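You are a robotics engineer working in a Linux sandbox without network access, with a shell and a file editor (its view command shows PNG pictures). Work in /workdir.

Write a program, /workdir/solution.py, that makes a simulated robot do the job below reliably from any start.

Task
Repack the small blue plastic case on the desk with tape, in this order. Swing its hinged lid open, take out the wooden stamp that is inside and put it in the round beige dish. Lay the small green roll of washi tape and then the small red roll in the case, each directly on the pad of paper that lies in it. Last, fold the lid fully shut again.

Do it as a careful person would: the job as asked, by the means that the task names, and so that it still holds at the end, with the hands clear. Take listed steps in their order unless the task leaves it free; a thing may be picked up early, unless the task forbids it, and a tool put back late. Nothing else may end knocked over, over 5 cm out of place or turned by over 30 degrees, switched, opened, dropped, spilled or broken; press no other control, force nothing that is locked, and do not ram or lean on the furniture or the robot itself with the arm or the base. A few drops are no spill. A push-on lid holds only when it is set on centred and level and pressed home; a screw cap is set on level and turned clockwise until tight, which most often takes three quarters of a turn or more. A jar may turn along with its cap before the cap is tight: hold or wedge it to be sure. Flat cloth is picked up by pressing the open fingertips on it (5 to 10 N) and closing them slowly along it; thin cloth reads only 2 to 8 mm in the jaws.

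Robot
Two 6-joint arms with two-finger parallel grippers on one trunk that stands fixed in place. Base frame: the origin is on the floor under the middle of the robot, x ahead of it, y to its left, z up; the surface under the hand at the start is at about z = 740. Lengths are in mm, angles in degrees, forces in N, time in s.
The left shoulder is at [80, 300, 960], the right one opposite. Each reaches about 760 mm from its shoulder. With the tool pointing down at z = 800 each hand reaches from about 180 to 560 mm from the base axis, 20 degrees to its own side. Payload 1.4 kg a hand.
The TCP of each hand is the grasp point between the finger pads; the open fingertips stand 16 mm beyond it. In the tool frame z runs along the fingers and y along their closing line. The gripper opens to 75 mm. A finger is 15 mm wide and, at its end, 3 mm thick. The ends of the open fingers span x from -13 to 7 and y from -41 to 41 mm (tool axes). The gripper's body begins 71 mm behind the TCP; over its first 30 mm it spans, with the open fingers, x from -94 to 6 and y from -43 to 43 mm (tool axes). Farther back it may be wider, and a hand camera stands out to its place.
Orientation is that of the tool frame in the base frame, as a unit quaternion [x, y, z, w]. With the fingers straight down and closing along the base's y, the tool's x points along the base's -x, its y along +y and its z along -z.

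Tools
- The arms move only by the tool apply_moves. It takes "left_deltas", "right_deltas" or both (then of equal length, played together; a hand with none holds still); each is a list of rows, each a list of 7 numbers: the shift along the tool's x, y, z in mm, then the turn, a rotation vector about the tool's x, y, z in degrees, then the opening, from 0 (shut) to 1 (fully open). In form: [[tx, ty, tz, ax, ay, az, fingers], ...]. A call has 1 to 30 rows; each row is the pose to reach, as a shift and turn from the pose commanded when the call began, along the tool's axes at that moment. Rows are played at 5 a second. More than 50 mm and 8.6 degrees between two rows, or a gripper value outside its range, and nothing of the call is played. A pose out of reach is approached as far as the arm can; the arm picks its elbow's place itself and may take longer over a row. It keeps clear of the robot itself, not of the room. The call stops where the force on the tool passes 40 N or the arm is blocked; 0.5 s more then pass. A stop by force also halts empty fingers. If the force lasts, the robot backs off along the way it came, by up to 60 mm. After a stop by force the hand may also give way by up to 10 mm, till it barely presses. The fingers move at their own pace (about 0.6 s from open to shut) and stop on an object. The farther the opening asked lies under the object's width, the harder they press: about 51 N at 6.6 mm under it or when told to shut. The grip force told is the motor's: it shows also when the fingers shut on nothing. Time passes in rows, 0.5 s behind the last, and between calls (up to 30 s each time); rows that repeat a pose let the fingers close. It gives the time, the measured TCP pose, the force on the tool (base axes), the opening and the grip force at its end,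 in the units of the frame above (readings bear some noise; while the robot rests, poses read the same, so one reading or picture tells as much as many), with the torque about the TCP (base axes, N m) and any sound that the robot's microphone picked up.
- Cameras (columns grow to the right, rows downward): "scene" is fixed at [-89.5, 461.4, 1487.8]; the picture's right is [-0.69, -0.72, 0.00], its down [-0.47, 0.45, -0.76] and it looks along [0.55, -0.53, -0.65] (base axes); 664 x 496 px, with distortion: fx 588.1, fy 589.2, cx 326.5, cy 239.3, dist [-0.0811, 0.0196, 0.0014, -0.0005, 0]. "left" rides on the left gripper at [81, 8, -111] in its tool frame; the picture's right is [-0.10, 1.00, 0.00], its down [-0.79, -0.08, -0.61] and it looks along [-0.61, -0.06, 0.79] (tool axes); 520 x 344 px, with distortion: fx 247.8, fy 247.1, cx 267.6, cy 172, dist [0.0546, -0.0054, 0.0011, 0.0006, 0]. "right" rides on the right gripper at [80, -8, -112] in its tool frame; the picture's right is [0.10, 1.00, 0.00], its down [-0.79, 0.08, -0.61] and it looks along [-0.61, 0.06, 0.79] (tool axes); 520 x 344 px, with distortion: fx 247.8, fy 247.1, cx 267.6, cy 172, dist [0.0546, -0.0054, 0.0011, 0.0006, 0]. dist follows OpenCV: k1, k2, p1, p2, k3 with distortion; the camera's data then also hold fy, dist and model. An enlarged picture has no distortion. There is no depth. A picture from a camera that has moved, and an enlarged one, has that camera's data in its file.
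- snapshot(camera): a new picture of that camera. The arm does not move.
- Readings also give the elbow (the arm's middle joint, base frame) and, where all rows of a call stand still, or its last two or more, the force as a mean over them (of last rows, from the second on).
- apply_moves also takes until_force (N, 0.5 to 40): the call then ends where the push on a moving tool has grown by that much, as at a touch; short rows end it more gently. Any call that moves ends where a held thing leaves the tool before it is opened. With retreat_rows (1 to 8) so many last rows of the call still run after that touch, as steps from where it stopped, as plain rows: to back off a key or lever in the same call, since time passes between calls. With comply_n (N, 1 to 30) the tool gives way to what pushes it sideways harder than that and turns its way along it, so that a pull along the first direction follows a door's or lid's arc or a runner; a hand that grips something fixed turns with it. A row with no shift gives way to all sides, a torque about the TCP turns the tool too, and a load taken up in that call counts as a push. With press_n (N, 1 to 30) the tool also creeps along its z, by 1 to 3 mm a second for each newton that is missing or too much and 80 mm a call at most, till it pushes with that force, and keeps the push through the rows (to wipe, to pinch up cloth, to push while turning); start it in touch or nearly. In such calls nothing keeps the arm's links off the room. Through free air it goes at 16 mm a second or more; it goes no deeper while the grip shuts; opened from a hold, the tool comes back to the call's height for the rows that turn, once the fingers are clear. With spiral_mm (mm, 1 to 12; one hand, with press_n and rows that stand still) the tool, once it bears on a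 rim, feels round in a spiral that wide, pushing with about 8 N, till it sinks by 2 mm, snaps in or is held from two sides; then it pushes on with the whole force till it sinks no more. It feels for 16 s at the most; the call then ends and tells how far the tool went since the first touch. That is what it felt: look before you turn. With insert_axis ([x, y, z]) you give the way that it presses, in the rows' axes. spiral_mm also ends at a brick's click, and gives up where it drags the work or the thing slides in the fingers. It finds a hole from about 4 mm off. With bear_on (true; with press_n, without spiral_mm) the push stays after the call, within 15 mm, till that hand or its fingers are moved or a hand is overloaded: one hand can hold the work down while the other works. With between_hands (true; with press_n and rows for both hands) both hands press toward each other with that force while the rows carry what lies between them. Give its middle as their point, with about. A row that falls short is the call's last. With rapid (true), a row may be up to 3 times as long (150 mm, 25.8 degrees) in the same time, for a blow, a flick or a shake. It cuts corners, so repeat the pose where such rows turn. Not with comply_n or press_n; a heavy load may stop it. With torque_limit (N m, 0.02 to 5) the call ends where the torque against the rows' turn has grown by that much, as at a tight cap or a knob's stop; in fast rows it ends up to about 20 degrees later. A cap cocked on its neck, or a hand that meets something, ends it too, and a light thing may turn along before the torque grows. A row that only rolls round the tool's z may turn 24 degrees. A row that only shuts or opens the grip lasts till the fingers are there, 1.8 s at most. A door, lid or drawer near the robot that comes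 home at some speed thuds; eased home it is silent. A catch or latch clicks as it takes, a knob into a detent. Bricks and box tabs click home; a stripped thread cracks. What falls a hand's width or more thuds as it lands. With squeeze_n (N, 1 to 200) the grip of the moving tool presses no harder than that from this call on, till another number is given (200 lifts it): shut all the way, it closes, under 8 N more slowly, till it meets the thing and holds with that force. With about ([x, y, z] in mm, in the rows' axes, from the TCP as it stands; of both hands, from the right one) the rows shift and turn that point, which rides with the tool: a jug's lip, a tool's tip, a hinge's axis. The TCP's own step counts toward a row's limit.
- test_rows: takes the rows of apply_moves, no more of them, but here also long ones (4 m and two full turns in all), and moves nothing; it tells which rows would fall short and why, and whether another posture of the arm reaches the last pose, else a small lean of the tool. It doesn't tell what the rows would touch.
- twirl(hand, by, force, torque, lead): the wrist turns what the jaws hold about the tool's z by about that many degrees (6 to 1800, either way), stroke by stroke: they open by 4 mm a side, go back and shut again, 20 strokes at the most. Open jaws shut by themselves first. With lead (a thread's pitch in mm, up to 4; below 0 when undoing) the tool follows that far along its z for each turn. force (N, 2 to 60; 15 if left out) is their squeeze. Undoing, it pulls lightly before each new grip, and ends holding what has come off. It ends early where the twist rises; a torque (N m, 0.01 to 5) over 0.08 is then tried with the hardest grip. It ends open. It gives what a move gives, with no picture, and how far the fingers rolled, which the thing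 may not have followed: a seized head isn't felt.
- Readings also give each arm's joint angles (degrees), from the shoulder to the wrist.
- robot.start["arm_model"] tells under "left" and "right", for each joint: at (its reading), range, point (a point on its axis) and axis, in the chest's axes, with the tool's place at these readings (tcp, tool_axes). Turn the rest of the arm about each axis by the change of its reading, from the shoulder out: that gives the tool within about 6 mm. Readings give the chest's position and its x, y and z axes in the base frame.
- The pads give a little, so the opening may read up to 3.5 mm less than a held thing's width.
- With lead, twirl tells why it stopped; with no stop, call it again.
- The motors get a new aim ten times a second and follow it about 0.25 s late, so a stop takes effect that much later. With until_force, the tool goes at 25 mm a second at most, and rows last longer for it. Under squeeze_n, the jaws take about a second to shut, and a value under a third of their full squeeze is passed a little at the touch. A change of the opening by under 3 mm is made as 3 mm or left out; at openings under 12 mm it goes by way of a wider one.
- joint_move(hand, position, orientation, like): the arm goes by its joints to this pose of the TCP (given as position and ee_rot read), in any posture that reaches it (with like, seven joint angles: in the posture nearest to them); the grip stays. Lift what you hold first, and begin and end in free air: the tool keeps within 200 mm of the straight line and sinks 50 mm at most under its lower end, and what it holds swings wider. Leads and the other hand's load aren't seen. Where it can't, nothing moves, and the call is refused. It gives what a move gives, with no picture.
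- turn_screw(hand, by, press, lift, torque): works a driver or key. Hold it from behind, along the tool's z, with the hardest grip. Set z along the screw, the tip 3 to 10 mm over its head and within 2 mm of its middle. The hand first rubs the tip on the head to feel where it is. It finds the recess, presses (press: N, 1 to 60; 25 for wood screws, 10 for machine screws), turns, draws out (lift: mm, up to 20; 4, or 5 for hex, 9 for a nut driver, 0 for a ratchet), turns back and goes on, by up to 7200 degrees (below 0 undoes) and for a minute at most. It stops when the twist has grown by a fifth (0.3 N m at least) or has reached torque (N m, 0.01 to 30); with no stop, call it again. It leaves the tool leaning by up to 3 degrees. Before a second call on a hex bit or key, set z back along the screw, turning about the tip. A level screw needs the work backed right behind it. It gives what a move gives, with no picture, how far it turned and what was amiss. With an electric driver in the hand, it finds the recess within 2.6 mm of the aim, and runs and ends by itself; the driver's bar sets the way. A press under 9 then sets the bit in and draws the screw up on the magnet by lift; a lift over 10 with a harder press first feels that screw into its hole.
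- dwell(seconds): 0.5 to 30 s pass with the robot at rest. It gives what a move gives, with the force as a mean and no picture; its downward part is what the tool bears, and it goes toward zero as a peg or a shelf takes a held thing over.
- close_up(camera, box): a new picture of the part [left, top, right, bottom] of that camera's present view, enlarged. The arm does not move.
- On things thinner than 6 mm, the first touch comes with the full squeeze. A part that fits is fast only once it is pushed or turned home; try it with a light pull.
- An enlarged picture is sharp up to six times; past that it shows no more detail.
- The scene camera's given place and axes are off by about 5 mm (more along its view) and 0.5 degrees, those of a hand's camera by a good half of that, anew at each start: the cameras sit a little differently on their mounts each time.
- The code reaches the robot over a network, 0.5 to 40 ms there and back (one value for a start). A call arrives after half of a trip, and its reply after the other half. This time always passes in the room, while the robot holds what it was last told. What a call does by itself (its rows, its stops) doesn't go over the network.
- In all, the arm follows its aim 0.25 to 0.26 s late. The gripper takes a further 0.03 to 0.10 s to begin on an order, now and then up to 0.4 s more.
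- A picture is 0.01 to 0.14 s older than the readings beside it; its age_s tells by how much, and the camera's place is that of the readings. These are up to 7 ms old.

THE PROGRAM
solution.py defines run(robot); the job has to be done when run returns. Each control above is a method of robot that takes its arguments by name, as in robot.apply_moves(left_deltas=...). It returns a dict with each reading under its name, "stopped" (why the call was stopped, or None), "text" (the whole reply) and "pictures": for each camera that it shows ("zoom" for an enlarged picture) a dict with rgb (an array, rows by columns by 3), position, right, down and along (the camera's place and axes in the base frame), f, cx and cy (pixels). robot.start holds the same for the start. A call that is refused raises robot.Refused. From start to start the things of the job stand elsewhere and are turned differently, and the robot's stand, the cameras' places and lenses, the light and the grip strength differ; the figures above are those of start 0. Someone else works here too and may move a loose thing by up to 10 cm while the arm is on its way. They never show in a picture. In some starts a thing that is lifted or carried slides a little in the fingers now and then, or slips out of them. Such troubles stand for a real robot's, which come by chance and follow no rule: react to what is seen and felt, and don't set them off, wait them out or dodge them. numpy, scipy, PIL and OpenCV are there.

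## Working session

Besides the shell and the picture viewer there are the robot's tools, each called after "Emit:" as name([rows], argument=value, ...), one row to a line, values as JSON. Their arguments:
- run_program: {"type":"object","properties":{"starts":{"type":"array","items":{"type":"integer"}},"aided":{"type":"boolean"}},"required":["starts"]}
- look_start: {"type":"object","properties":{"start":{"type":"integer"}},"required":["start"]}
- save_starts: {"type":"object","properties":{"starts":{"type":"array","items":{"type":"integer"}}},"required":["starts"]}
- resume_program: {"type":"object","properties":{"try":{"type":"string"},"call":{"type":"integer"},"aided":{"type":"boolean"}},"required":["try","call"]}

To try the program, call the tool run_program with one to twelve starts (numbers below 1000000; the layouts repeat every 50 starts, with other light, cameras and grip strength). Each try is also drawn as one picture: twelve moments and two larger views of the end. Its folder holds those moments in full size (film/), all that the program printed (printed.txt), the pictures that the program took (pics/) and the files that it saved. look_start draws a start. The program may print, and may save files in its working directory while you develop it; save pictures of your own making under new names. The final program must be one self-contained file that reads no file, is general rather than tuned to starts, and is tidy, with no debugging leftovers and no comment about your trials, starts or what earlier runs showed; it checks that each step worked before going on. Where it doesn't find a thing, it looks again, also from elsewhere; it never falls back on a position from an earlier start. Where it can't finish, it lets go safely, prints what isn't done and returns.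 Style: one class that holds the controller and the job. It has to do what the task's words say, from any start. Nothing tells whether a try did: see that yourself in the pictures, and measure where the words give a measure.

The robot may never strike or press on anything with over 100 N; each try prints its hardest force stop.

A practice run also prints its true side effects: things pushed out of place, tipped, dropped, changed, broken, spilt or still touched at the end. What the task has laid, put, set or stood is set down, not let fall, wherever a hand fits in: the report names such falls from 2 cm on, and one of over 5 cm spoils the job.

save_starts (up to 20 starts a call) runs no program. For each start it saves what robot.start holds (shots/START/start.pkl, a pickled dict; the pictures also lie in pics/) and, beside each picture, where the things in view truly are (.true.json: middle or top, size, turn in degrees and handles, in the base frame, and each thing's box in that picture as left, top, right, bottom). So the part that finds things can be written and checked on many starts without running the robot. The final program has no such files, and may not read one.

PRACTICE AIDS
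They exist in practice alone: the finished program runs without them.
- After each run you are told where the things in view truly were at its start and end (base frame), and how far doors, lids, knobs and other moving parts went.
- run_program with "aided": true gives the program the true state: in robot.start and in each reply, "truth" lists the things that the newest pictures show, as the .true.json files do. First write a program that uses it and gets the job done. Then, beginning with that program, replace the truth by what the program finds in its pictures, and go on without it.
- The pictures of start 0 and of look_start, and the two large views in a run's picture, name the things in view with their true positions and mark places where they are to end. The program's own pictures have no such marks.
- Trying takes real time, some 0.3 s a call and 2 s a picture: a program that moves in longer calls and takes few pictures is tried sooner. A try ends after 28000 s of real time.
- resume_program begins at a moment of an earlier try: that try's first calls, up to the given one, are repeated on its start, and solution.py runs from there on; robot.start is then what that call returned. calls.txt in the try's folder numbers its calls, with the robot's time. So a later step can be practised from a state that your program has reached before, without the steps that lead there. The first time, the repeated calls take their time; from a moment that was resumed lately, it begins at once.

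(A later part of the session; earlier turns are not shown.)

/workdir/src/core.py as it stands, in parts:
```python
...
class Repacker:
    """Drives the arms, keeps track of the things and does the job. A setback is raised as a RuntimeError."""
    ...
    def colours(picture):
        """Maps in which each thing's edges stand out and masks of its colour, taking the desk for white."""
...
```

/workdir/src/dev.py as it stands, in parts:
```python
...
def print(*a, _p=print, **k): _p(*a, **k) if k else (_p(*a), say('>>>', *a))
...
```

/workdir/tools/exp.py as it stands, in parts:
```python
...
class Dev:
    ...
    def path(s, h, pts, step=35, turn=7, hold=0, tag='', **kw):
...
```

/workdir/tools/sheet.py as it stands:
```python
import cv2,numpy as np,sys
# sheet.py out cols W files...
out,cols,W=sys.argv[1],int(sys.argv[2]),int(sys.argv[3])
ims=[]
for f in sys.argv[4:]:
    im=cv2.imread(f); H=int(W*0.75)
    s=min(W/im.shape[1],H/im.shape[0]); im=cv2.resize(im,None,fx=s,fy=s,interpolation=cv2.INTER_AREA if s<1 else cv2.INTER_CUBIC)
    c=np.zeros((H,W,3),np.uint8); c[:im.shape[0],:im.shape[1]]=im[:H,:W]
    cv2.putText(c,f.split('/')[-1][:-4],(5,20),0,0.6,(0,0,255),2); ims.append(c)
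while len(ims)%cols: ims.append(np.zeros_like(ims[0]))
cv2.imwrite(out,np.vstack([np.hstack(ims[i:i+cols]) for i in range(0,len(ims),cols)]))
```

Emit:
run_program(starts=[310,311,312,313,314,315,316,317,318,319])

```text
start 310: the program ran to its end; ended at 331 s after 164 calls; force stops 0; side effects: none; picture: runs/075_start310/film.png
truly, at the start (base frame, mm): autumn leaves project case lid middle [459.0, 20.0, 798.0], turned to -0.0 degrees (shut 0.0, open 170.0); rubber stamp middle [460.0, 20.0, 771.0], turned -180.0 degrees; sorting dish middle [425.0, 198.0, 758.0], turned -2.0 degrees; washi tape middle [474.0, -142.0, 747.0], turned 107.0 degrees; paper pad middle [460.0, 20.0, 750.0], turned -90.0 degrees; washi tape middle [509.0, -316.0, 747.0], turned 71.0 degrees; class card middle [400.0, -380.0, 741.0], turned -180.0 degrees; sequin packet middle [536.0, 435.0, 875.0], turned 179.0 degrees; sequin packet middle [532.0, 437.0, 846.0], turned 180.0 degrees; sequin packet middle [536.0, 436.0, 817.0], turned 178.0 degrees; basket middle [535.0, 440.0, 802.0], turned -90.0 degrees; sequin packet middle [531.0, 443.0, 788.0], turned -179.0 degrees; sequin packet middle [532.0, 439.0, 759.0], turned -178.0 degrees; stapler arm middle [635.0, 289.0, 781.0], turned to -0.0 degrees (shut 0.0, open 9.0); stapler middle [635.0, 290.0, 756.0], turned -100.0 degrees; coloured pencil middle [648.0, 164.0, 910.0], turned -176.0 degrees
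truly, at the end (base frame, mm): autumn leaves project case lid middle [452.0, 22.0, 798.0], turned to -0.0 degrees (shut 0.0, open 170.0); rubber stamp middle [429.0, 202.0, 760.0], turned 170.0 degrees; sorting dish middle [425.0, 200.0, 758.0], turned -1.0 degrees; washi tape middle [440.0, 45.0, 763.0], turned 105.0 degrees; paper pad middle [464.0, 23.0, 750.0], turned -92.0 degrees; washi tape middle [476.0, -1.0, 763.0], turned 59.0 degrees; sequin packet middle [536.0, 435.0, 875.0], turned 179.0 degrees; sequin packet middle [532.0, 437.0, 846.0], turned 180.0 degrees; class card middle [400.0, -380.0, 741.0], turned -180.0 degrees; sequin packet middle [536.0, 436.0, 817.0], turned 178.0 degrees; basket middle [535.0, 440.0, 802.0], turned -90.0 degrees; sequin packet middle [532.0, 439.0, 759.0], turned -178.0 degrees; coloured pencil middle [648.0, 164.0, 910.0], turned -176.0 degrees; stapler arm middle [635.0, 289.0, 781.0], turned to -0.0 degrees (shut 0.0, open 9.0); coloured pencil middle [646.0, 148.0, 910.0], turned -117.0 degrees; gel pen middle [655.0, -159.0, 979.0], turned -31.0 degrees
truly, parts that move: autumn leaves project case lid turns from 0 (shut) to 170 (open) degrees: -0 at the start, -0 to 105.9 on the way, -0 at the end; stapler arm turns from 0 (shut) to 9 (open) degrees: -0 at the start, -0 to -0 on the way, -0 at the end
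The case is repacked and shut.

start 311: the program ran to its end; ended at 324 s after 162 calls; force stops 0; side effects: none; picture: runs/075_start311/film.png
truly, at the start (base frame, mm): autumn leaves project case lid middle [459.0, 20.0, 798.0], turned to -0.0 degrees (shut 0.0, open 170.0); rubber stamp middle [460.0, 20.0, 771.0], turned -180.0 degrees; sorting dish middle [439.0, 201.0, 758.0], turned -173.0 degrees; washi tape middle [420.0, -260.0, 747.0], turned 124.0 degrees; paper pad middle [460.0, 20.0, 750.0], turned -90.0 degrees; washi tape middle [564.0, -263.0, 747.0], turned 62.0 degrees; class card middle [400.0, -380.0, 741.0], turned -180.0 degrees; sequin packet middle [536.0, 435.0, 875.0], turned 179.0 degrees; sequin packet middle [532.0, 437.0, 846.0], turned 180.0 degrees; sequin packet middle [536.0, 436.0, 817.0], turned 178.0 degrees; basket middle [535.0, 440.0, 802.0], turned -90.0 degrees; sequin packet middle [531.0, 443.0, 788.0], turned -179.0 degrees; sequin packet middle [532.0, 439.0, 759.0], turned -178.0 degrees; stapler arm middle [635.0, 289.0, 781.0], turned to -0.0 degrees (shut 0.0, open 9.0); stapler middle [635.0, 290.0, 756.0], turned -100.0 degrees; coloured pencil middle [648.0, 164.0, 910.0], turned -176.0 degrees
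truly, at the end (base frame, mm): autumn leaves project case lid middle [455.0, 20.0, 798.0], turned to -0.0 degrees (shut 0.0, open 170.0); rubber stamp middle [437.0, 203.0, 760.0], turned 169.0 degrees; sorting dish middle [440.0, 201.0, 758.0], turned -173.0 degrees; washi tape middle [444.0, 44.0, 763.0], turned 130.0 degrees; paper pad middle [466.0, 19.0, 750.0], turned -93.0 degrees; washi tape middle [478.0, -4.0, 763.0], turned 52.0 degrees; sequin packet middle [536.0, 435.0, 875.0], turned 179.0 degrees; sequin packet middle [532.0, 437.0, 846.0], turned 180.0 degrees; class card middle [400.0, -380.0, 741.0], turned -180.0 degrees; sequin packet middle [536.0, 436.0, 817.0], turned 178.0 degrees; basket middle [535.0, 440.0, 802.0], turned -90.0 degrees; sequin packet middle [531.0, 443.0, 788.0], turned -179.0 degrees; sequin packet middle [532.0, 439.0, 759.0], turned -178.0 degrees; coloured pencil middle [648.0, 164.0, 910.0], turned -176.0 degrees; stapler arm middle [635.0, 289.0, 781.0], turned to -0.0 degrees (shut 0.0, open 9.0); coloured pencil middle [646.0, 148.0, 910.0], turned -117.0 degrees
truly, parts that move: autumn leaves project case lid turns from 0 (shut) to 170 (open) degrees: -0 at the start, -0 to 105.2 on the way, -0 at the end; stapler arm turns from 0 (shut) to 9 (open) degrees: -0 at the start, -0 to -0 on the way, -0 at the end
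The case is repacked and shut.

start 312: the program ran to its end; ended at 327 s after 165 calls; force stops 0; side effects: none; picture: runs/075_start312/film.png
truly, at the start (base frame, mm): autumn leaves project case lid middle [459.0, 70.0, 798.0], turned to -0.0 degrees (shut 0.0, open 170.0); rubber stamp middle [460.0, 70.0, 771.0], turned -180.0 degrees; sorting dish middle [510.0, 279.0, 758.0], turned 161.0 degrees; washi tape middle [440.0, -172.0, 747.0], turned -99.0 degrees; paper pad middle [460.0, 70.0, 750.0], turned -90.0 degrees; washi tape middle [522.0, -296.0, 747.0], turned -87.0 degrees; class card middle [400.0, -330.0, 741.0], turned -180.0 degrees; sequin packet middle [536.0, 485.0, 875.0], turned 179.0 degrees; sequin packet middle [532.0, 487.0, 846.0], turned 180.0 degrees; sequin packet middle [536.0, 486.0, 817.0], turned 178.0 degrees; basket middle [535.0, 490.0, 802.0], turned -90.0 degrees; sequin packet middle [531.0, 493.0, 788.0], turned -179.0 degrees; stapler arm middle [635.0, 339.0, 781.0], turned to -0.0 degrees (shut 0.0, open 9.0); coloured pencil middle [648.0, 214.0, 910.0], turned -176.0 degrees; sequin packet middle [532.0, 489.0, 759.0], turned -178.0 degrees; coloured pencil middle [646.0, 198.0, 910.0], turned -117.0 degrees
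truly, at the end (base frame, mm): autumn leaves project case lid middle [453.0, 73.0, 798.0], turned to -0.0 degrees (shut 0.0, open 170.0); rubber stamp middle [508.0, 282.0, 760.0], turned -178.0 degrees; sorting dish middle [511.0, 280.0, 758.0], turned 161.0 degrees; washi tape middle [437.0, 95.0, 763.0], turned -94.0 degrees; paper pad middle [465.0, 74.0, 750.0], turned -88.0 degrees; washi tape middle [479.0, 52.0, 763.0], turned -95.0 degrees; sequin packet middle [536.0, 485.0, 875.0], turned 179.0 degrees; class card middle [400.0, -330.0, 741.0], turned -180.0 degrees; sequin packet middle [532.0, 487.0, 846.0], turned 180.0 degrees; sequin packet middle [536.0, 486.0, 817.0], turned 178.0 degrees; basket middle [535.0, 490.0, 802.0], turned -90.0 degrees; sequin packet middle [531.0, 493.0, 788.0], turned -179.0 degrees; gel pen middle [655.0, -109.0, 979.0], turned -31.0 degrees; coloured pencil middle [648.0, 214.0, 910.0], turned -176.0 degrees; gel pen middle [670.0, -218.0, 1006.0], turned 180.0 degrees; gel pen middle [667.0, -140.0, 1006.0], turned -177.0 degrees
truly, parts that move: autumn leaves project case lid turns from 0 (shut) to 170 (open) degrees: -0 at the start, -0 to 106 on the way, -0 at the end; stapler arm turns from 0 (shut) to 9 (open) degrees: -0 at the start, -0 to -0 on the way, -0 at the end
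The case is repacked and shut.

start 313: the program ran to its end; ended at 332 s after 167 calls; force stops 0; side effects: none; picture: runs/075_start313/film.png
truly, at the start (base frame, mm): autumn leaves project case lid middle [459.0, 20.0, 798.0], turned to -0.0 degrees (shut 0.0, open 170.0); rubber stamp middle [460.0, 20.0, 771.0], turned -180.0 degrees; sorting dish middle [445.0, 194.0, 758.0], turned 31.0 degrees; washi tape middle [417.0, -184.0, 747.0], turned 164.0 degrees; paper pad middle [460.0, 20.0, 750.0], turned -90.0 degrees; washi tape middle [496.0, -359.0, 747.0], turned -106.0 degrees; class card middle [400.0, -380.0, 741.0], turned -180.0 degrees; sequin packet middle [536.0, 435.0, 875.0], turned 179.0 degrees; sequin packet middle [532.0, 437.0, 846.0], turned 180.0 degrees; sequin packet middle [536.0, 436.0, 817.0], turned 178.0 degrees; basket middle [535.0, 440.0, 802.0], turned -90.0 degrees; sequin packet middle [531.0, 443.0, 788.0], turned -179.0 degrees; sequin packet middle [532.0, 439.0, 759.0], turned -178.0 degrees; stapler arm middle [635.0, 289.0, 781.0], turned to -0.0 degrees (shut 0.0, open 9.0); stapler middle [635.0, 290.0, 756.0], turned -100.0 degrees; coloured pencil middle [648.0, 164.0, 910.0], turned -176.0 degrees
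truly, at the end (base frame, mm): autumn leaves project case lid middle [451.0, 22.0, 798.0], turned to -0.0 degrees (shut 0.0, open 170.0); rubber stamp middle [444.0, 195.0, 760.0], turned 161.0 degrees; sorting dish middle [448.0, 194.0, 758.0], turned 31.0 degrees; washi tape middle [437.0, 42.0, 763.0], turned 162.0 degrees; paper pad middle [462.0, 21.0, 750.0], turned -91.0 degrees; washi tape middle [475.0, -1.0, 763.0], turned -108.0 degrees; sequin packet middle [536.0, 435.0, 875.0], turned 179.0 degrees; sequin packet middle [532.0, 437.0, 846.0], turned 180.0 degrees; class card middle [400.0, -380.0, 741.0], turned -180.0 degrees; sequin packet middle [536.0, 436.0, 817.0], turned 178.0 degrees; basket middle [535.0, 440.0, 802.0], turned -90.0 degrees; gel pen middle [655.0, -159.0, 979.0], turned -31.0 degrees; gel pen middle [670.0, -268.0, 1006.0], turned 180.0 degrees; gel pen middle [667.0, -190.0, 1006.0], turned -177.0 degrees; gel pen middle [670.0, -300.0, 1006.0], turned 180.0 degrees; stapler arm middle [635.0, 289.0, 781.0], turned to -0.0 degrees (shut 0.0, open 9.0)
truly, parts that move: autumn leaves project case lid turns from 0 (shut) to 170 (open) degrees: -0 at the start, -0 to 105.6 on the way, -0 at the end; stapler arm turns from 0 (shut) to 9 (open) degrees: -0 at the start, -0 to -0 on the way, -0 at the end
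The case is repacked and shut.

start 314: the program ran to its end; ended at 331 s after 169 calls; force stops 0; side effects: none; picture: runs/075_start314/film.png
truly, at the start (base frame, mm): autumn leaves project case lid middle [459.0, 20.0, 798.0], turned to -0.0 degrees (shut 0.0, open 170.0); rubber stamp middle [460.0, 20.0, 771.0], turned -180.0 degrees; sorting dish middle [468.0, 213.0, 758.0], turned 120.0 degrees; washi tape middle [346.0, -214.0, 747.0], turned -94.0 degrees; paper pad middle [460.0, 20.0, 750.0], turned -90.0 degrees; washi tape middle [516.0, -193.0, 747.0], turned -42.0 degrees; class card middle [400.0, -380.0, 741.0], turned -180.0 degrees; sequin packet middle [536.0, 435.0, 875.0], turned 179.0 degrees; sequin packet middle [532.0, 437.0, 846.0], turned 180.0 degrees; sequin packet middle [536.0, 436.0, 817.0], turned 178.0 degrees; basket middle [535.0, 440.0, 802.0], turned -90.0 degrees; sequin packet middle [531.0, 443.0, 788.0], turned -179.0 degrees; sequin packet middle [532.0, 439.0, 759.0], turned -178.0 degrees; stapler arm middle [635.0, 289.0, 781.0], turned to -0.0 degrees (shut 0.0, open 9.0); stapler middle [635.0, 290.0, 756.0], turned -100.0 degrees; coloured pencil middle [648.0, 164.0, 910.0], turned -176.0 degrees
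truly, at the end (base frame, mm): autumn leaves project case lid middle [452.0, 20.0, 798.0], turned to -0.0 degrees (shut 0.0, open 170.0); rubber stamp middle [468.0, 216.0, 760.0], turned 171.0 degrees; sorting dish middle [469.0, 214.0, 758.0], turned 120.0 degrees; washi tape middle [440.0, 42.0, 763.0], turned -126.0 degrees; paper pad middle [463.0, 20.0, 750.0], turned -92.0 degrees; washi tape middle [477.0, -5.0, 763.0], turned -64.0 degrees; sequin packet middle [536.0, 435.0, 875.0], turned 179.0 degrees; sequin packet middle [532.0, 437.0, 846.0], turned 180.0 degrees; class card middle [400.0, -380.0, 741.0], turned -180.0 degrees; sequin packet middle [536.0, 436.0, 817.0], turned 178.0 degrees; basket middle [535.0, 440.0, 802.0], turned -90.0 degrees; sequin packet middle [531.0, 443.0, 788.0], turned -179.0 degrees; sequin packet middle [532.0, 439.0, 759.0], turned -178.0 degrees; stapler arm middle [635.0, 289.0, 781.0], turned to -0.0 degrees (shut 0.0, open 9.0); coloured pencil middle [648.0, 164.0, 910.0], turned -176.0 degrees; gel pen middle [655.0, -159.0, 979.0], turned -31.0 degrees
truly, parts that move: autumn leaves project case lid turns from 0 (shut) to 170 (open) degrees: -0 at the start, -0 to 106.2 on the way, -0 at the end; stapler arm turns from 0 (shut) to 9 (open) degrees: -0 at the start, -0 to -0 on the way, -0 at the end
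The case is repacked and shut.

start 315: the program ran to its end; ended at 326 s after 162 calls; force stops 0; side effects: none; picture: runs/075_start315/film.png
truly, at the start (base frame, mm): autumn leaves project case lid middle [409.0, 20.0, 798.0], turned to -0.0 degrees (shut 0.0, open 170.0); rubber stamp middle [410.0, 20.0, 771.0], turned -180.0 degrees; sorting dish middle [418.0, 209.0, 758.0], turned -1.0 degrees; washi tape middle [298.0, -228.0, 747.0], turned 104.0 degrees; paper pad middle [410.0, 20.0, 750.0], turned -90.0 degrees; washi tape middle [431.0, -190.0, 747.0], turned 169.0 degrees; sequin packet middle [486.0, 435.0, 875.0], turned 179.0 degrees; sequin packet middle [482.0, 437.0, 846.0], turned 180.0 degrees; class card middle [350.0, -380.0, 741.0], turned -180.0 degrees; sequin packet middle [486.0, 436.0, 817.0], turned 178.0 degrees; basket middle [485.0, 440.0, 802.0], turned -90.0 degrees; sequin packet middle [481.0, 443.0, 788.0], turned -179.0 degrees; sequin packet middle [482.0, 439.0, 759.0], turned -178.0 degrees; stapler arm middle [585.0, 289.0, 781.0], turned to -0.0 degrees (shut 0.0, open 9.0); stapler middle [585.0, 290.0, 756.0], turned -100.0 degrees; coloured pencil middle [598.0, 164.0, 910.0], turned -176.0 degrees
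truly, at the end (base frame, mm): autumn leaves project case lid middle [402.0, 19.0, 798.0], turned to -0.0 degrees (shut 0.0, open 170.0); rubber stamp middle [417.0, 213.0, 760.0], turned 171.0 degrees; sorting dish middle [420.0, 210.0, 758.0], turned -1.0 degrees; washi tape middle [389.0, 42.0, 763.0], turned 51.0 degrees; paper pad middle [414.0, 19.0, 750.0], turned -92.0 degrees; washi tape middle [424.0, -3.0, 763.0], turned 145.0 degrees; sequin packet middle [486.0, 435.0, 875.0], turned 179.0 degrees; sequin packet middle [482.0, 437.0, 846.0], turned 180.0 degrees; class card middle [350.0, -380.0, 741.0], turned -180.0 degrees; basket middle [485.0, 440.0, 802.0], turned -90.0 degrees; coloured pencil middle [598.0, 164.0, 910.0], turned -176.0 degrees; stapler arm middle [585.0, 289.0, 781.0], turned to -0.0 degrees (shut 0.0, open 9.0); gel pen middle [605.0, -159.0, 979.0], turned -31.0 degrees; coloured pencil middle [596.0, 148.0, 910.0], turned -117.0 degrees; coloured pencil middle [612.0, 170.0, 910.0], turned 124.0 degrees; gel pen middle [620.0, -268.0, 1006.0], turned 180.0 degrees
truly, parts that move: autumn leaves project case lid turns from 0 (shut) to 170 (open) degrees: -0 at the start, -0 to 105.3 on the way, -0 at the end; stapler arm turns from 0 (shut) to 9 (open) degrees: -0 at the start, -0 to -0 on the way, -0 at the end
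The case is repacked and shut.

start 316: the program ran to its end; ended at 321 s after 159 calls; force stops 0; side effects: none; picture: runs/075_start316/film.png
truly, at the start (base frame, mm): autumn leaves project case lid middle [459.0, -30.0, 798.0], turned to -0.0 degrees (shut 0.0, open 170.0); rubber stamp middle [460.0, -30.0, 771.0], turned -180.0 degrees; sorting dish middle [476.0, 162.0, 758.0], turned 40.0 degrees; washi tape middle [412.0, -244.0, 747.0], turned 83.0 degrees; paper pad middle [460.0, -30.0, 750.0], turned -90.0 degrees; washi tape middle [445.0, -324.0, 747.0], turned -167.0 degrees; sequin packet middle [536.0, 385.0, 875.0], turned 179.0 degrees; sequin packet middle [532.0, 387.0, 846.0], turned 180.0 degrees; sequin packet middle [536.0, 386.0, 817.0], turned 178.0 degrees; sequin packet middle [531.0, 393.0, 788.0], turned -179.0 degrees; basket middle [535.0, 390.0, 802.0], turned -90.0 degrees; class card middle [400.0, -430.0, 741.0], turned -180.0 degrees; sequin packet middle [532.0, 389.0, 759.0], turned -178.0 degrees; stapler arm middle [635.0, 239.0, 781.0], turned to -0.0 degrees (shut 0.0, open 9.0); stapler middle [635.0, 240.0, 756.0], turned -100.0 degrees; gel pen middle [655.0, -209.0, 979.0], turned -31.0 degrees
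truly, at the end (base frame, mm): autumn leaves project case lid middle [452.0, -32.0, 798.0], turned to -0.0 degrees (shut 0.0, open 170.0); rubber stamp middle [477.0, 163.0, 760.0], turned 160.0 degrees; sorting dish middle [477.0, 162.0, 758.0], turned 40.0 degrees; washi tape middle [437.0, -10.0, 763.0], turned 115.0 degrees; paper pad middle [464.0, -32.0, 750.0], turned -89.0 degrees; washi tape middle [477.0, -55.0, 763.0], turned -173.0 degrees; sequin packet middle [536.0, 385.0, 875.0], turned 179.0 degrees; class card middle [400.0, -430.0, 741.0], turned -180.0 degrees; basket middle [535.0, 390.0, 802.0], turned -90.0 degrees; coloured pencil middle [648.0, 114.0, 910.0], turned -176.0 degrees; stapler arm middle [635.0, 239.0, 781.0], turned to -0.0 degrees (shut 0.0, open 9.0); coloured pencil middle [646.0, 98.0, 910.0], turned -117.0 degrees; gel pen middle [655.0, -209.0, 979.0], turned -31.0 degrees; coloured pencil middle [662.0, 120.0, 910.0], turned 124.0 degrees; gel pen middle [670.0, -318.0, 1006.0], turned 180.0 degrees; gel pen middle [667.0, -240.0, 1006.0], turned -177.0 degrees
truly, parts that move: autumn leaves project case lid turns from 0 (shut) to 170 (open) degrees: -0 at the start, -0 to 106.3 on the way, -0 at the end; stapler arm turns from 0 (shut) to 9 (open) degrees: -0 at the start, -0 to -0 on the way, -0 at the end
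The case is repacked and shut.

start 317: the program ran to its end; ended at 329 s after 166 calls; force stops 0; side effects: none; picture: runs/075_start317/film.png
truly, at the start (base frame, mm): autumn leaves project case lid middle [459.0, -30.0, 798.0], turned to -0.0 degrees (shut 0.0, open 170.0); rubber stamp middle [460.0, -30.0, 771.0], turned -180.0 degrees; sorting dish middle [427.0, 137.0, 758.0], turned -139.0 degrees; washi tape middle [484.0, -169.0, 747.0], turned -113.0 degrees; paper pad middle [460.0, -30.0, 750.0], turned -90.0 degrees; washi tape middle [541.0, -400.0, 747.0], turned 125.0 degrees; sequin packet middle [536.0, 385.0, 875.0], turned 179.0 degrees; sequin packet middle [532.0, 387.0, 846.0], turned 180.0 degrees; sequin packet middle [536.0, 386.0, 817.0], turned 178.0 degrees; sequin packet middle [531.0, 393.0, 788.0], turned -179.0 degrees; basket middle [535.0, 390.0, 802.0], turned -90.0 degrees; class card middle [400.0, -430.0, 741.0], turned -180.0 degrees; sequin packet middle [532.0, 389.0, 759.0], turned -178.0 degrees; stapler arm middle [635.0, 239.0, 781.0], turned to -0.0 degrees (shut 0.0, open 9.0); stapler middle [635.0, 240.0, 756.0], turned -100.0 degrees; gel pen middle [655.0, -209.0, 979.0], turned -31.0 degrees
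truly, at the end (base frame, mm): autumn leaves project case lid middle [450.0, -32.0, 798.0], turned to -0.0 degrees (shut 0.0, open 170.0); rubber stamp middle [427.0, 139.0, 760.0], turned 162.0 degrees; sorting dish middle [429.0, 137.0, 758.0], turned -138.0 degrees; washi tape middle [436.0, -10.0, 763.0], turned -152.0 degrees; paper pad middle [461.0, -32.0, 750.0], turned -88.0 degrees; washi tape middle [474.0, -55.0, 763.0], turned 126.0 degrees; class card middle [400.0, -430.0, 741.0], turned -180.0 degrees; basket middle [535.0, 390.0, 802.0], turned -90.0 degrees; gel pen middle [655.0, -209.0, 979.0], turned -31.0 degrees; coloured pencil middle [648.0, 114.0, 910.0], turned -176.0 degrees; stapler arm middle [635.0, 239.0, 781.0], turned to -0.0 degrees (shut 0.0, open 9.0); gel pen middle [670.0, -318.0, 1006.0], turned 180.0 degrees; gel pen middle [667.0, -240.0, 1006.0], turned -177.0 degrees; coloured pencil middle [646.0, 98.0, 910.0], turned -117.0 degrees; gel pen middle [670.0, -350.0, 1006.0], turned 180.0 degrees; coloured pencil middle [662.0, 120.0, 910.0], turned 124.0 degrees
truly, parts that move: autumn leaves project case lid turns from 0 (shut) to 170 (open) degrees: -0 at the start, -0 to 107 on the way, -0 at the end; stapler arm turns from 0 (shut) to 9 (open) degrees: -0 at the start, -0 to -0 on the way, -0 at the end
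The case is repacked and shut.

start 318: the program ran to its end; ended at 582 s after 477 calls; force stops 0; side effects: none; picture: runs/075_start318/film.png
truly, at the start (base frame, mm): autumn leaves project case lid middle [459.0, 70.0, 798.0], turned to -0.0 degrees (shut 0.0, open 170.0); rubber stamp middle [460.0, 70.0, 771.0], turned -180.0 degrees; sorting dish middle [485.0, 274.0, 758.0], turned 81.0 degrees; washi tape middle [433.0, -56.0, 747.0], turned -54.0 degrees; paper pad middle [460.0, 70.0, 750.0], turned -90.0 degrees; washi tape middle [555.0, -144.0, 747.0], turned 126.0 degrees; class card middle [400.0, -330.0, 741.0], turned -180.0 degrees; sequin packet middle [536.0, 485.0, 875.0], turned 179.0 degrees; sequin packet middle [532.0, 487.0, 846.0], turned 180.0 degrees; sequin packet middle [536.0, 486.0, 817.0], turned 178.0 degrees; basket middle [535.0, 490.0, 802.0], turned -90.0 degrees; sequin packet middle [531.0, 493.0, 788.0], turned -179.0 degrees; stapler arm middle [635.0, 339.0, 781.0], turned to -0.0 degrees (shut 0.0, open 9.0); coloured pencil middle [648.0, 214.0, 910.0], turned -176.0 degrees; sequin packet middle [532.0, 489.0, 759.0], turned -178.0 degrees; project case middle [460.0, 70.0, 768.0], turned -90.0 degrees
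truly, at the end (base frame, mm): autumn leaves project case lid middle [530.0, 67.0, 870.0], turned to 92.2 degrees (shut 0.0, open 170.0); rubber stamp middle [486.0, 276.0, 760.0], turned -180.0 degrees; sorting dish middle [487.0, 274.0, 758.0], turned 81.0 degrees; washi tape middle [440.0, 93.0, 763.0], turned -115.0 degrees; paper pad middle [465.0, 69.0, 750.0], turned -92.0 degrees; washi tape middle [555.0, -144.0, 747.0], turned 126.0 degrees; sequin packet middle [536.0, 485.0, 875.0], turned 179.0 degrees; sequin packet middle [532.0, 487.0, 846.0], turned 180.0 degrees; class card middle [400.0, -330.0, 741.0], turned -180.0 degrees; sequin packet middle [536.0, 486.0, 817.0], turned 178.0 degrees; basket middle [535.0, 490.0, 802.0], turned -90.0 degrees; sequin packet middle [531.0, 493.0, 788.0], turned -179.0 degrees; sequin packet middle [532.0, 489.0, 759.0], turned -178.0 degrees; stapler arm middle [635.0, 339.0, 781.0], turned to -0.0 degrees (shut 0.0, open 9.0); coloured pencil middle [648.0, 214.0, 910.0], turned -176.0 degrees; coloured pencil middle [646.0, 198.0, 910.0], turned -117.0 degrees
truly, parts that move: autumn leaves project case lid turns from 0 (shut) to 170 (open) degrees: -0 at the start, -0 to 105.2 on the way, 92.2 at the end; stapler arm turns from 0 (shut) to 9 (open) degrees: -0 at the start, -0 to -0 on the way, -0 at the end
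Trying to lay the red roll in the case: the red roll is not to be seen
Trying to lay the red roll in the case: the red roll is not to be seen
Trying to lay the red roll in the case: the red roll is not to be seen
Trying to lay the red roll in the case: the red roll is not to be seen
Trying to lay the red roll in the case: the red roll is not to be seen
Trying to lay the red roll in the case: the red roll is not to be seen
Trying to lay the red roll in the case: the red roll is not to be seen
Trying to lay the red roll in the case: the red roll is not to be seen
Not done: lay the red roll in the case; shut the lid

start 319: the program ran to its end; ended at 331 s after 171 calls; force stops 0; side effects: none; picture: runs/075_start319/film.png
truly, at the start (base frame, mm): autumn leaves project case lid middle [509.0, 20.0, 798.0], turned to -0.0 degrees (shut 0.0, open 170.0); rubber stamp middle [510.0, 20.0, 771.0], turned -180.0 degrees; sorting dish middle [478.0, 200.0, 758.0], turned 101.0 degrees; washi tape middle [470.0, -187.0, 747.0], turned -57.0 degrees; paper pad middle [510.0, 20.0, 750.0], turned -90.0 degrees; washi tape middle [618.0, -183.0, 747.0], turned -28.0 degrees; class card middle [450.0, -380.0, 741.0], turned -180.0 degrees; sequin packet middle [586.0, 435.0, 875.0], turned 179.0 degrees; sequin packet middle [582.0, 437.0, 846.0], turned 180.0 degrees; sequin packet middle [586.0, 436.0, 817.0], turned 178.0 degrees; sequin packet middle [581.0, 443.0, 788.0], turned -179.0 degrees; basket middle [585.0, 440.0, 802.0], turned -90.0 degrees; sequin packet middle [582.0, 439.0, 759.0], turned -178.0 degrees; stapler arm middle [685.0, 289.0, 781.0], turned to -0.0 degrees (shut 0.0, open 9.0); stapler middle [685.0, 290.0,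 756.0], turned -100.0 degrees; project case middle [510.0, 20.0, 768.0], turned -90.0 degrees
truly, at the end (base frame, mm): autumn leaves project case lid middle [476.0, 22.0, 798.0], turned to -0.0 degrees (shut 0.0, open 170.0); rubber stamp middle [476.0, 202.0, 760.0], turned 171.0 degrees; sorting dish middle [479.0, 200.0, 758.0], turned 101.0 degrees; washi tape middle [462.0, 45.0, 763.0], turned -49.0 degrees; paper pad middle [488.0, 21.0, 750.0], turned -91.0 degrees; washi tape middle [499.0, -2.0, 763.0], turned -45.0 degrees; sequin packet middle [586.0, 435.0, 875.0], turned 179.0 degrees; sequin packet middle [582.0, 437.0, 846.0], turned 180.0 degrees; class card middle [450.0, -380.0, 741.0], turned -180.0 degrees; sequin packet middle [586.0, 436.0, 817.0], turned 178.0 degrees; basket middle [585.0, 440.0, 802.0], turned -90.0 degrees; sequin packet middle [581.0, 443.0, 788.0], turned -179.0 degrees; sequin packet middle [582.0, 439.0, 759.0], turned -178.0 degrees; coloured pencil middle [698.0, 164.0, 910.0], turned -176.0 degrees; stapler arm middle [685.0, 289.0, 781.0], turned to -0.0 degrees (shut 0.0, open 9.0); gel pen middle [705.0, -159.0, 979.0], turned -31.0 degrees
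truly, parts that move: autumn leaves project case lid turns from 0 (shut) to 170 (open) degrees: -0 at the start, -0 to 105.2 on the way, -0 at the end; stapler arm turns from 0 (shut) to 9 (open) degrees: -0 at the start, -0 to -0 on the way, -0 at the end
Trying to lay the red roll in the case: the red roll is no longer where it was
The case is repacked and shut.
```

```bash
cd /workdir && ls runs/075_start318/ runs/075_start318/pics | head -120 | tr '\n' ' '; sed -n 100,150p runs/075_start318/calls.txt | cut -c1-110
```

```text
runs/075_start318/: calls.txt film film.png pics printed.txt solution.py  runs/075_start318/pics: 000_left.json 000_left.png 000_right.json 000_right.png 000_scene.json 000_scene.png 001_scene.json 001_scene.png 002_left.json 002_left.png 003_right.json 003_right.png 004_scene.json 004_scene.png 005_left.json 005_left.png 006_right.json 006_right.png 007_scene.json 007_scene.png 008_left.json 008_left.png 009_right.json 009_right.png 010_scene.json 010_scene.png 011_left.json 011_left.png 012_right.json 012_right.png 014_left.json 014_left.png 017_left.json 017_left.png 020_right.json 020_right.png 023_right.json 023_right.png 025_left.json 025_left.png 026_right.json 026_right.png 036_left.json 036_left.png 037_right.json 037_right.png 043_left.json 043_left.png 045_left.json 045_left.png 058_left.json 058_left.png 062_left.json 062_left.png 063_right.json 063_right.png 073_left.json 073_left.png 074_right.json 074_right.png 078_left.json 078_left.png 090_left.json 090_left.png 094_left.json 094_left.png 096_left.json 096_left.png 097_left.json 097_left.png 100_left.json 100_left.png 102_left.json 102_left.png 109_left.json 109_left.png 121_left.json 121_left.png 125_right.json 125_right.png 127_right.json 127_right.png 129_right.json 129_right.png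 135_right.json 135_right.png 145_right.json 145_right.png 149_right.json 149_right.png 151_right.json 151_right.png 153_right.json 153_right.png 155_right.json 155_right.png 156_scene.json 156_scene.png 157_left.json 157_left.png 158_right.json 158_right.png 160_right.json 160_right.png 162_right.json 162_right.png 163_scene.json 163_scene.png 164_left.json 164_left.png 165_right.json 100 195.5 s snapshot
101 199.8 s apply_moves
102 199.8 s snapshot
103 201.5 s apply_moves
104 201.5 s snapshot
105 203.2 s apply_moves
106 204.5 s apply_moves
107 207.2 s apply_moves
108 211.8 s apply_moves
109 211.8 s snapshot
110 214.9 s apply_moves
111 216.2 s apply_moves
112 217.5 s apply_moves
113 219.2 s apply_moves
114 221.2 s apply_moves
115 222.7 s apply_moves
116 223.8 s apply_moves
117 226.1 s apply_moves
118 226.2 s snapshot
119 231.5 s apply_moves
120 234.2 s apply_moves
121 234.2 s snapshot
122 236.6 s apply_moves
123 236.6 s snapshot
124 239.0 s apply_moves
125 239.0 s snapshot
126 241.6 s apply_moves
127 241.6 s snapshot
128 241.7 s snapshot
129 241.8 s snapshot
130 241.8 s snapshot
131 244.4 s apply_moves
132 244.4 s snapshot
133 246.7 s apply_moves
134 246.7 s snapshot
135 246.8 s snapshot
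136 246.8 s snapshot
137 246.9 s snapshot
138 249.2 s apply_moves
139 249.2 s snapshot
140 253.5 s apply_moves
141 253.6 s snapshot
142 258.0 s apply_moves
143 258.0 s snapshot
144 261.9 s apply_moves
145 261.9 s snapshot
146 262.0 s snapshot
147 262.1 s snapshot
148 262.1 s snapshot
149 266.1 s apply_moves
150 266.1 s snapshot
```

View /workdir/runs/075_start318/film.png

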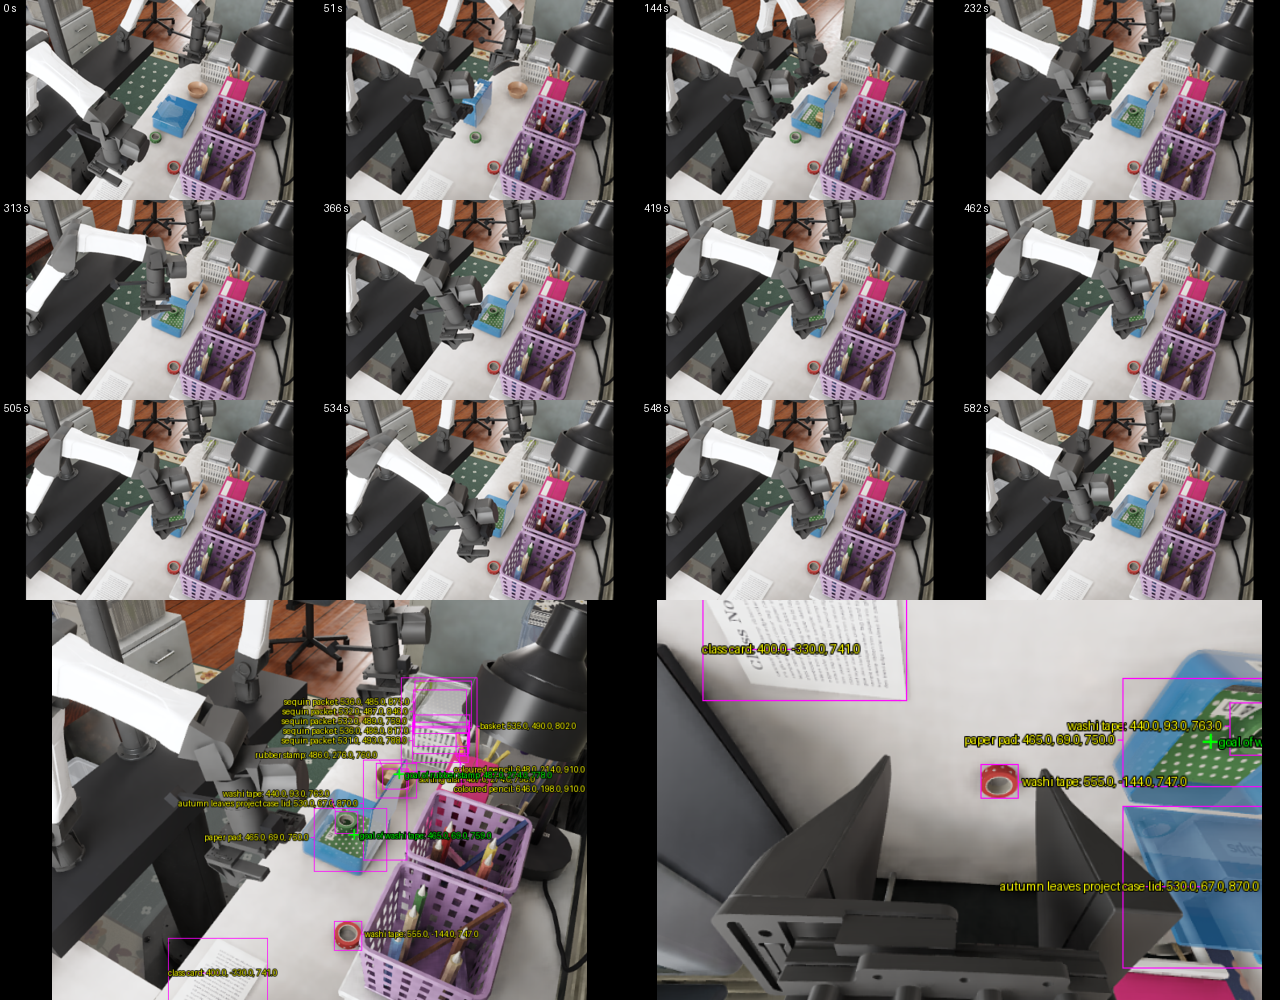

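```bash
cd /workdir && python tools/sheet.py /workdir/view/s.jpg 3 430 runs/075_start318/pics/{000_scene,000_right,149_right,151_right,153_right,155_right}.png && python - <<'EOF'
import sys; sys.path.insert(0,'/workdir'); import solution as S, cv2, numpy as np
from scipy.ndimage import gaussian_filter
for n in ('000_scene','000_right','149_right','151_right','153_right','155_right','156_scene'):
    rgb=cv2.imread(f'runs/075_start318/pics/{n}.png')[:,:,::-1]
    maps,masks=S.Repacker.colours({'rgb':rgb})
    k,l,st,c=cv2.connectedComponentsWithStats(masks['red'].astype(np.uint8))
    o=np.argsort(-st[1:,4])[:4]+1
    print(n,[(int(st[i,4]),c[i].round().tolist()) for i in o])
EOF
```

```text
000_scene [(395, [366.0, 418.0]), (384, [488.0, 303.0]), (171, [537.0, 337.0]), (22, [457.0, 442.0])]
000_right [(61, [387.0, 200.0])]
149_right [(1133, [265.0, 128.0])]
151_right [(653, [268.0, 114.0]), (229, [413.0, 326.0]), (86, [323.0, 296.0]), (20, [262.0, 293.0])]
153_right [(1139, [264.0, 130.0])]
155_right [(517, [255.0, 204.0]), (20, [508.0, 44.0]), (11, [426.0, 65.0]), (6, [437.0, 70.0])]
156_scene [(385, [366.0, 418.0]), (377, [488.0, 303.0]), (172, [537.0, 337.0]), (38, [8.0, 134.0])]
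```

View /workdir/view/s.jpg

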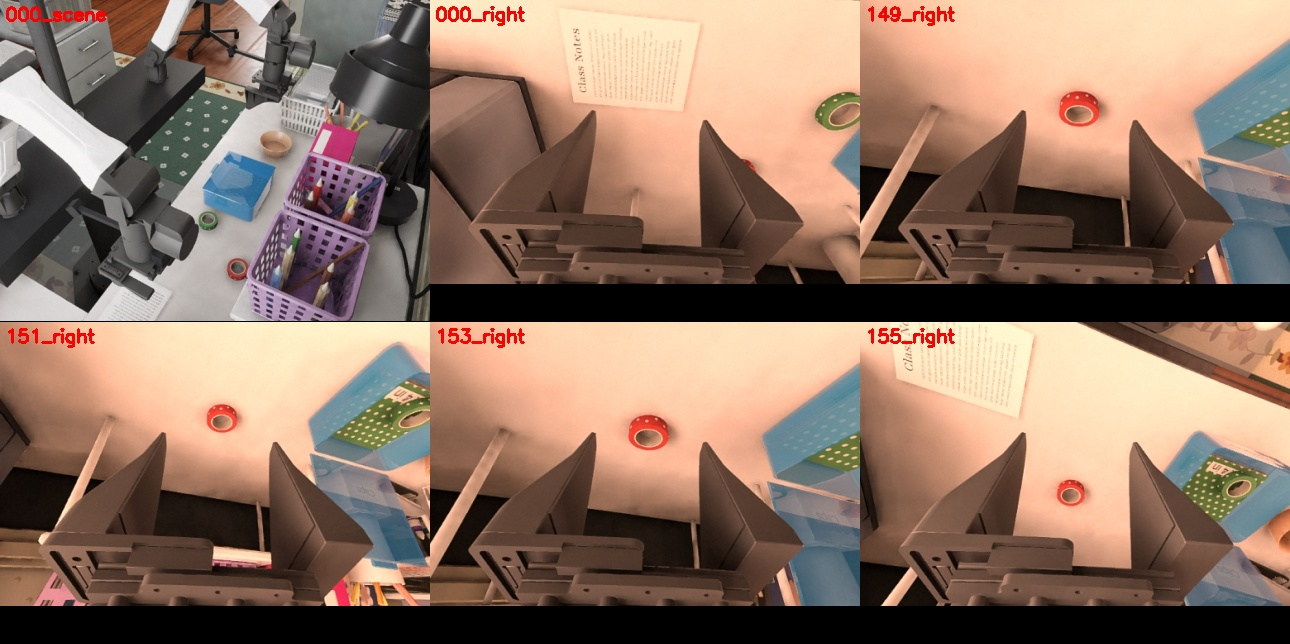

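```bash
cd /workdir && python - <<'EOF'
import sys; sys.path.insert(0,'/workdir'); import solution as S, cv2, numpy as np, glob
from scipy.ndimage import gaussian_filter
rgb=cv2.imread('runs/075_start318/pics/149_right.png')[:,:,::-1]
for y in (10,40,70,100,130,160,185): print(y,[rgb[y-2:y+3,x-2:x+3].reshape(-1,3).mean(0).round().tolist() for x in (30,150,220,320,400)])
print('finger',rgb[240,150],rgb[230,380],rgb[280,250], 'roll',rgb[117,265],rgb[150,265])
maps,masks=S.Repacker.colours({'rgb':rgb}); print({k:round(float(v.mean()),3) for k,v in masks.items()})
rows=[];seen=set()
for f in glob.glob('runs/*/pics/000_*.png')+glob.glob('shots/*/pics/000_*.png'):
    st=f.split('/')[1].split('start')[-1]; key=(st,f.split('_')[-1])
    if key in seen: continue
    seen.add(key)
    im=cv2.imread(f)[:,:,::-1].astype(float); cam=f.split('_')[-1][:-4]
    if cam=='scene':
        top=im.max(2); sel=(top>0.7*np.percentile(top,90))&(top<252)
        w=np.median(im[sel],0); g=w
    else:
        g=np.median(im[215:260,130:175].reshape(-1,3),0)
        top=im.max(2); sel=(top>0.7*np.percentile(top,90))&(top<252); w=np.median(im[sel],0) if sel.sum()>100 else np.ones(3)
    rows.append((cam,st,w,g,(im.max(2)>=252).mean()))
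print(len(rows))
for cam in ('scene','left','right'):
    R=[r for r in rows if r[0]==cam]; s=np.array([1-r[2].min()/r[2].max() for r in R])
    print(cam,'sat pct',np.percentile(s,[10,50,80,90,95,99,100]).round(2),'clip',np.percentile([r[4] for r in R],[50,90,100]).round(2))
    for r in sorted(R,key=lambda r:r[2].min()/r[2].max())[:6]: print('   ',r[1],r[2],r[3],round(r[4],2))
EOF
```

```text
10 [[254.0, 185.0, 151.0], [255.0, 218.0, 181.0], [254.0, 218.0, 181.0], [255.0, 227.0, 189.0], [255.0, 230.0, 192.0]]
40 [[231.0, 168.0, 136.0], [255.0, 212.0, 175.0], [254.0, 217.0, 180.0], [255.0, 222.0, 185.0], [255.0, 224.0, 187.0]]
70 [[193.0, 138.0, 110.0], [255.0, 198.0, 163.0], [255.0, 213.0, 176.0], [254.0, 217.0, 180.0], [255.0, 210.0, 174.0]]
100 [[170.0, 121.0, 96.0], [255.0, 188.0, 154.0], [255.0, 206.0, 170.0], [255.0, 205.0, 169.0], [255.0, 196.0, 162.0]]
130 [[140.0, 99.0, 78.0], [245.0, 179.0, 146.0], [255.0, 192.0, 158.0], [254.0, 196.0, 162.0], [233.0, 169.0, 139.0]]
160 [[141.0, 99.0, 78.0], [199.0, 144.0, 115.0], [249.0, 181.0, 149.0], [253.0, 184.0, 152.0], [235.0, 171.0, 140.0]]
185 [[108.0, 75.0, 57.0], [99.0, 70.0, 56.0], [196.0, 141.0, 113.0], [247.0, 181.0, 150.0], [251.0, 184.0, 151.0]]
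finger [69 49 38] [87 61 48] [82 59 45] roll [214  72  55] [230  63  44]
{'case': 0.095, 'green': 0.005, 'red': 0.006, 'dish': 0.619, 'stamp': 0.524, 'sole': 0.015, 'bare': 0.158}
390
scene sat pct [0.02 0.04 0.08 0.09 0.1  0.15 0.23] clip [0.01 0.05 0.13]
    10 [221. 188. 171.] [221. 188. 171.] 0.13
    21 [158. 170. 189.] [158. 170. 189.] 0.02
    37 [182. 168. 158.] [182. 168. 158.] 0.01
    107 [206. 191. 179.] [206. 191. 179.] 0.02
    86 [216. 196. 189.] [216. 196. 189.] 0.03
    83 [217. 198. 192.] [217. 198. 192.] 0.06
left sat pct [0.02 0.05 0.07 0.1  0.11 0.19 0.22] clip [0.   0.02 0.37]
    10 [160. 183. 206.] [45. 53. 61.] 0.02
    18 [213. 186. 170.] [58. 48. 42.] 0.0
    212 [219. 192. 183.] [54. 45. 43.] 0.0
    311 [231. 211. 201.] [68. 59. 56.] 0.01
    35 [150. 140. 132.] [41. 37. 34.] 0.0
    1 [220. 207. 194.] [78. 71. 63.] 0.0
right sat pct [0.01 0.04 0.06 0.08 0.09 0.12 0.4 ] clip [0.   0.08 0.38]
    318 [231. 169. 139.] [83. 56. 44.] 0.38
    0 [194. 204. 221.] [66. 71. 81.] 0.08
    35 [194. 183. 174.] [69. 62. 57.] 0.0
    206 [219. 206. 197.] [66. 59. 54.] 0.0
    208 [203. 194. 184.] [62. 57. 52.] 0.0
    79 [188. 198. 207.] [56. 60. 64.] 0.0
```

```bash
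cd /workdir && cat tools/replay.py; ls tools; df -h /workdir | tail -1; du -sh runs shots
```

```text
import pickle,sys,os
class Replay:
    class Refused(Exception): pass
    def __init__(s,run):
        s.log=pickle.load(open(f'/workdir/runs/{run}/log.pkl','rb')); s.start=s.log[0][2]; s.i=0
    def __getattr__(s,name):
        def f(**kw):
            s.i+=1
            if s.i>=len(s.log): raise StopIteration
            assert s.log[s.i][0]==name,(s.i,name,s.log[s.i][0])
            return s.log[s.i][2]
        return f
def load(*files):
    g={}
    exec(''.join(open(f).read() for f in files),g); return g
audit.py
base.py
bundle1.py
cfg.py
drop.sh
dry.py
dry2.py
edgeplan.py
exp.py
exp2.py
feas.py
fing.py
fingfit.py
fit1.py
geo.py
kin.py
lag.py
layouts.pkl
layouts.py
layouts50.pkl
mk.sh
mkfinal.sh
mont.py
moves.py
nearmap.py
offplan.py
plan.py
pries.py
replay.py
rollplan.py
rp.py
seg.sh
sh.sh
sheet.py
show.sh
stampeval.py
stampput.py
stampset.pkl
stampset.py
stampseta.pkl
stampsetb.pkl
stiff.py
stress1.py
summ.py
/dev/vda        252G   13G   69G  16% /
11G	runs
149M	shots
```

Emit:
save_starts(starts=[1000,1001,1002,1003,1004,1005,1006,1007,1008,1009,1010,1011,1012,1013,1014,1015,1016,1017,1018,1019])

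```text
shots/1000: start.pkl, pics/000_scene.true.json, pics/000_right.true.json, pics/000_left.true.json
shots/1001: start.pkl, pics/000_scene.true.json, pics/000_right.true.json, pics/000_left.true.json
shots/1002: start.pkl, pics/000_scene.true.json, pics/000_right.true.json, pics/000_left.true.json
shots/1003: start.pkl, pics/000_scene.true.json, pics/000_right.true.json, pics/000_left.true.json
shots/1004: start.pkl, pics/000_scene.true.json, pics/000_right.true.json, pics/000_left.true.json
shots/1005: start.pkl, pics/000_scene.true.json, pics/000_right.true.json, pics/000_left.true.json
shots/1006: start.pkl, pics/000_scene.true.json, pics/000_right.true.json, pics/000_left.true.json
shots/1007: start.pkl, pics/000_scene.true.json, pics/000_right.true.json, pics/000_left.true.json
shots/1008: start.pkl, pics/000_scene.true.json, pics/000_right.true.json, pics/000_left.true.json
shots/1009: start.pkl, pics/000_scene.true.json, pics/000_right.true.json, pics/000_left.true.json
shots/1010: start.pkl, pics/000_scene.true.json, pics/000_right.true.json, pics/000_left.true.json
shots/1011: start.pkl, pics/000_scene.true.json, pics/000_right.true.json, pics/000_left.true.json
shots/1012: start.pkl, pics/000_scene.true.json, pics/000_right.true.json, pics/000_left.true.json
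shots/1013: start.pkl, pics/000_scene.true.json, pics/000_right.true.json, pics/000_left.true.json
shots/1014: start.pkl, pics/000_scene.true.json, pics/000_right.true.json, pics/000_left.true.json
shots/1015: start.pkl, pics/000_scene.true.json, pics/000_right.true.json, pics/000_left.true.json
shots/1016: start.pkl, pics/000_scene.true.json, pics/000_right.true.json, pics/000_left.true.json
shots/1017: start.pkl, pics/000_scene.true.json, pics/000_right.true.json, pics/000_left.true.json
shots/1018: start.pkl, pics/000_scene.true.json, pics/000_right.true.json, pics/000_left.true.json
shots/1019: start.pkl, pics/000_scene.true.json, pics/000_right.true.json, pics/000_left.true.json
```

Emit:
save_starts(starts=[1020,1021,1022,1023,1024,1025,1026,1027,1028,1029,1030,1031,1032,1033,1034,1035,1036,1037,1038,1039])

```text
shots/1020: start.pkl, pics/000_scene.true.json, pics/000_right.true.json, pics/000_left.true.json
shots/1021: start.pkl, pics/000_scene.true.json, pics/000_right.true.json, pics/000_left.true.json
shots/1022: start.pkl, pics/000_scene.true.json, pics/000_right.true.json, pics/000_left.true.json
shots/1023: start.pkl, pics/000_scene.true.json, pics/000_right.true.json, pics/000_left.true.json
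shots/1024: start.pkl, pics/000_scene.true.json, pics/000_right.true.json, pics/000_left.true.json
shots/1025: start.pkl, pics/000_scene.true.json, pics/000_right.true.json, pics/000_left.true.json
shots/1026: start.pkl, pics/000_scene.true.json, pics/000_right.true.json, pics/000_left.true.json
shots/1027: start.pkl, pics/000_scene.true.json, pics/000_right.true.json, pics/000_left.true.json
shots/1028: start.pkl, pics/000_scene.true.json, pics/000_right.true.json, pics/000_left.true.json
shots/1029: start.pkl, pics/000_scene.true.json, pics/000_right.true.json, pics/000_left.true.json
shots/1030: start.pkl, pics/000_scene.true.json, pics/000_right.true.json, pics/000_left.true.json
shots/1031: start.pkl, pics/000_scene.true.json, pics/000_right.true.json, pics/000_left.true.json
shots/1032: start.pkl, pics/000_scene.true.json, pics/000_right.true.json, pics/000_left.true.json
shots/1033: start.pkl, pics/000_scene.true.json, pics/000_right.true.json, pics/000_left.true.json
shots/1034: start.pkl, pics/000_scene.true.json, pics/000_right.true.json, pics/000_left.true.json
shots/1035: start.pkl, pics/000_scene.true.json, pics/000_right.true.json, pics/000_left.true.json
shots/1036: start.pkl, pics/000_scene.true.json, pics/000_right.true.json, pics/000_left.true.json
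shots/1037: start.pkl, pics/000_scene.true.json, pics/000_right.true.json, pics/000_left.true.json
shots/1038: start.pkl, pics/000_scene.true.json, pics/000_right.true.json, pics/000_left.true.json
shots/1039: start.pkl, pics/000_scene.true.json, pics/000_right.true.json, pics/000_left.true.json
```

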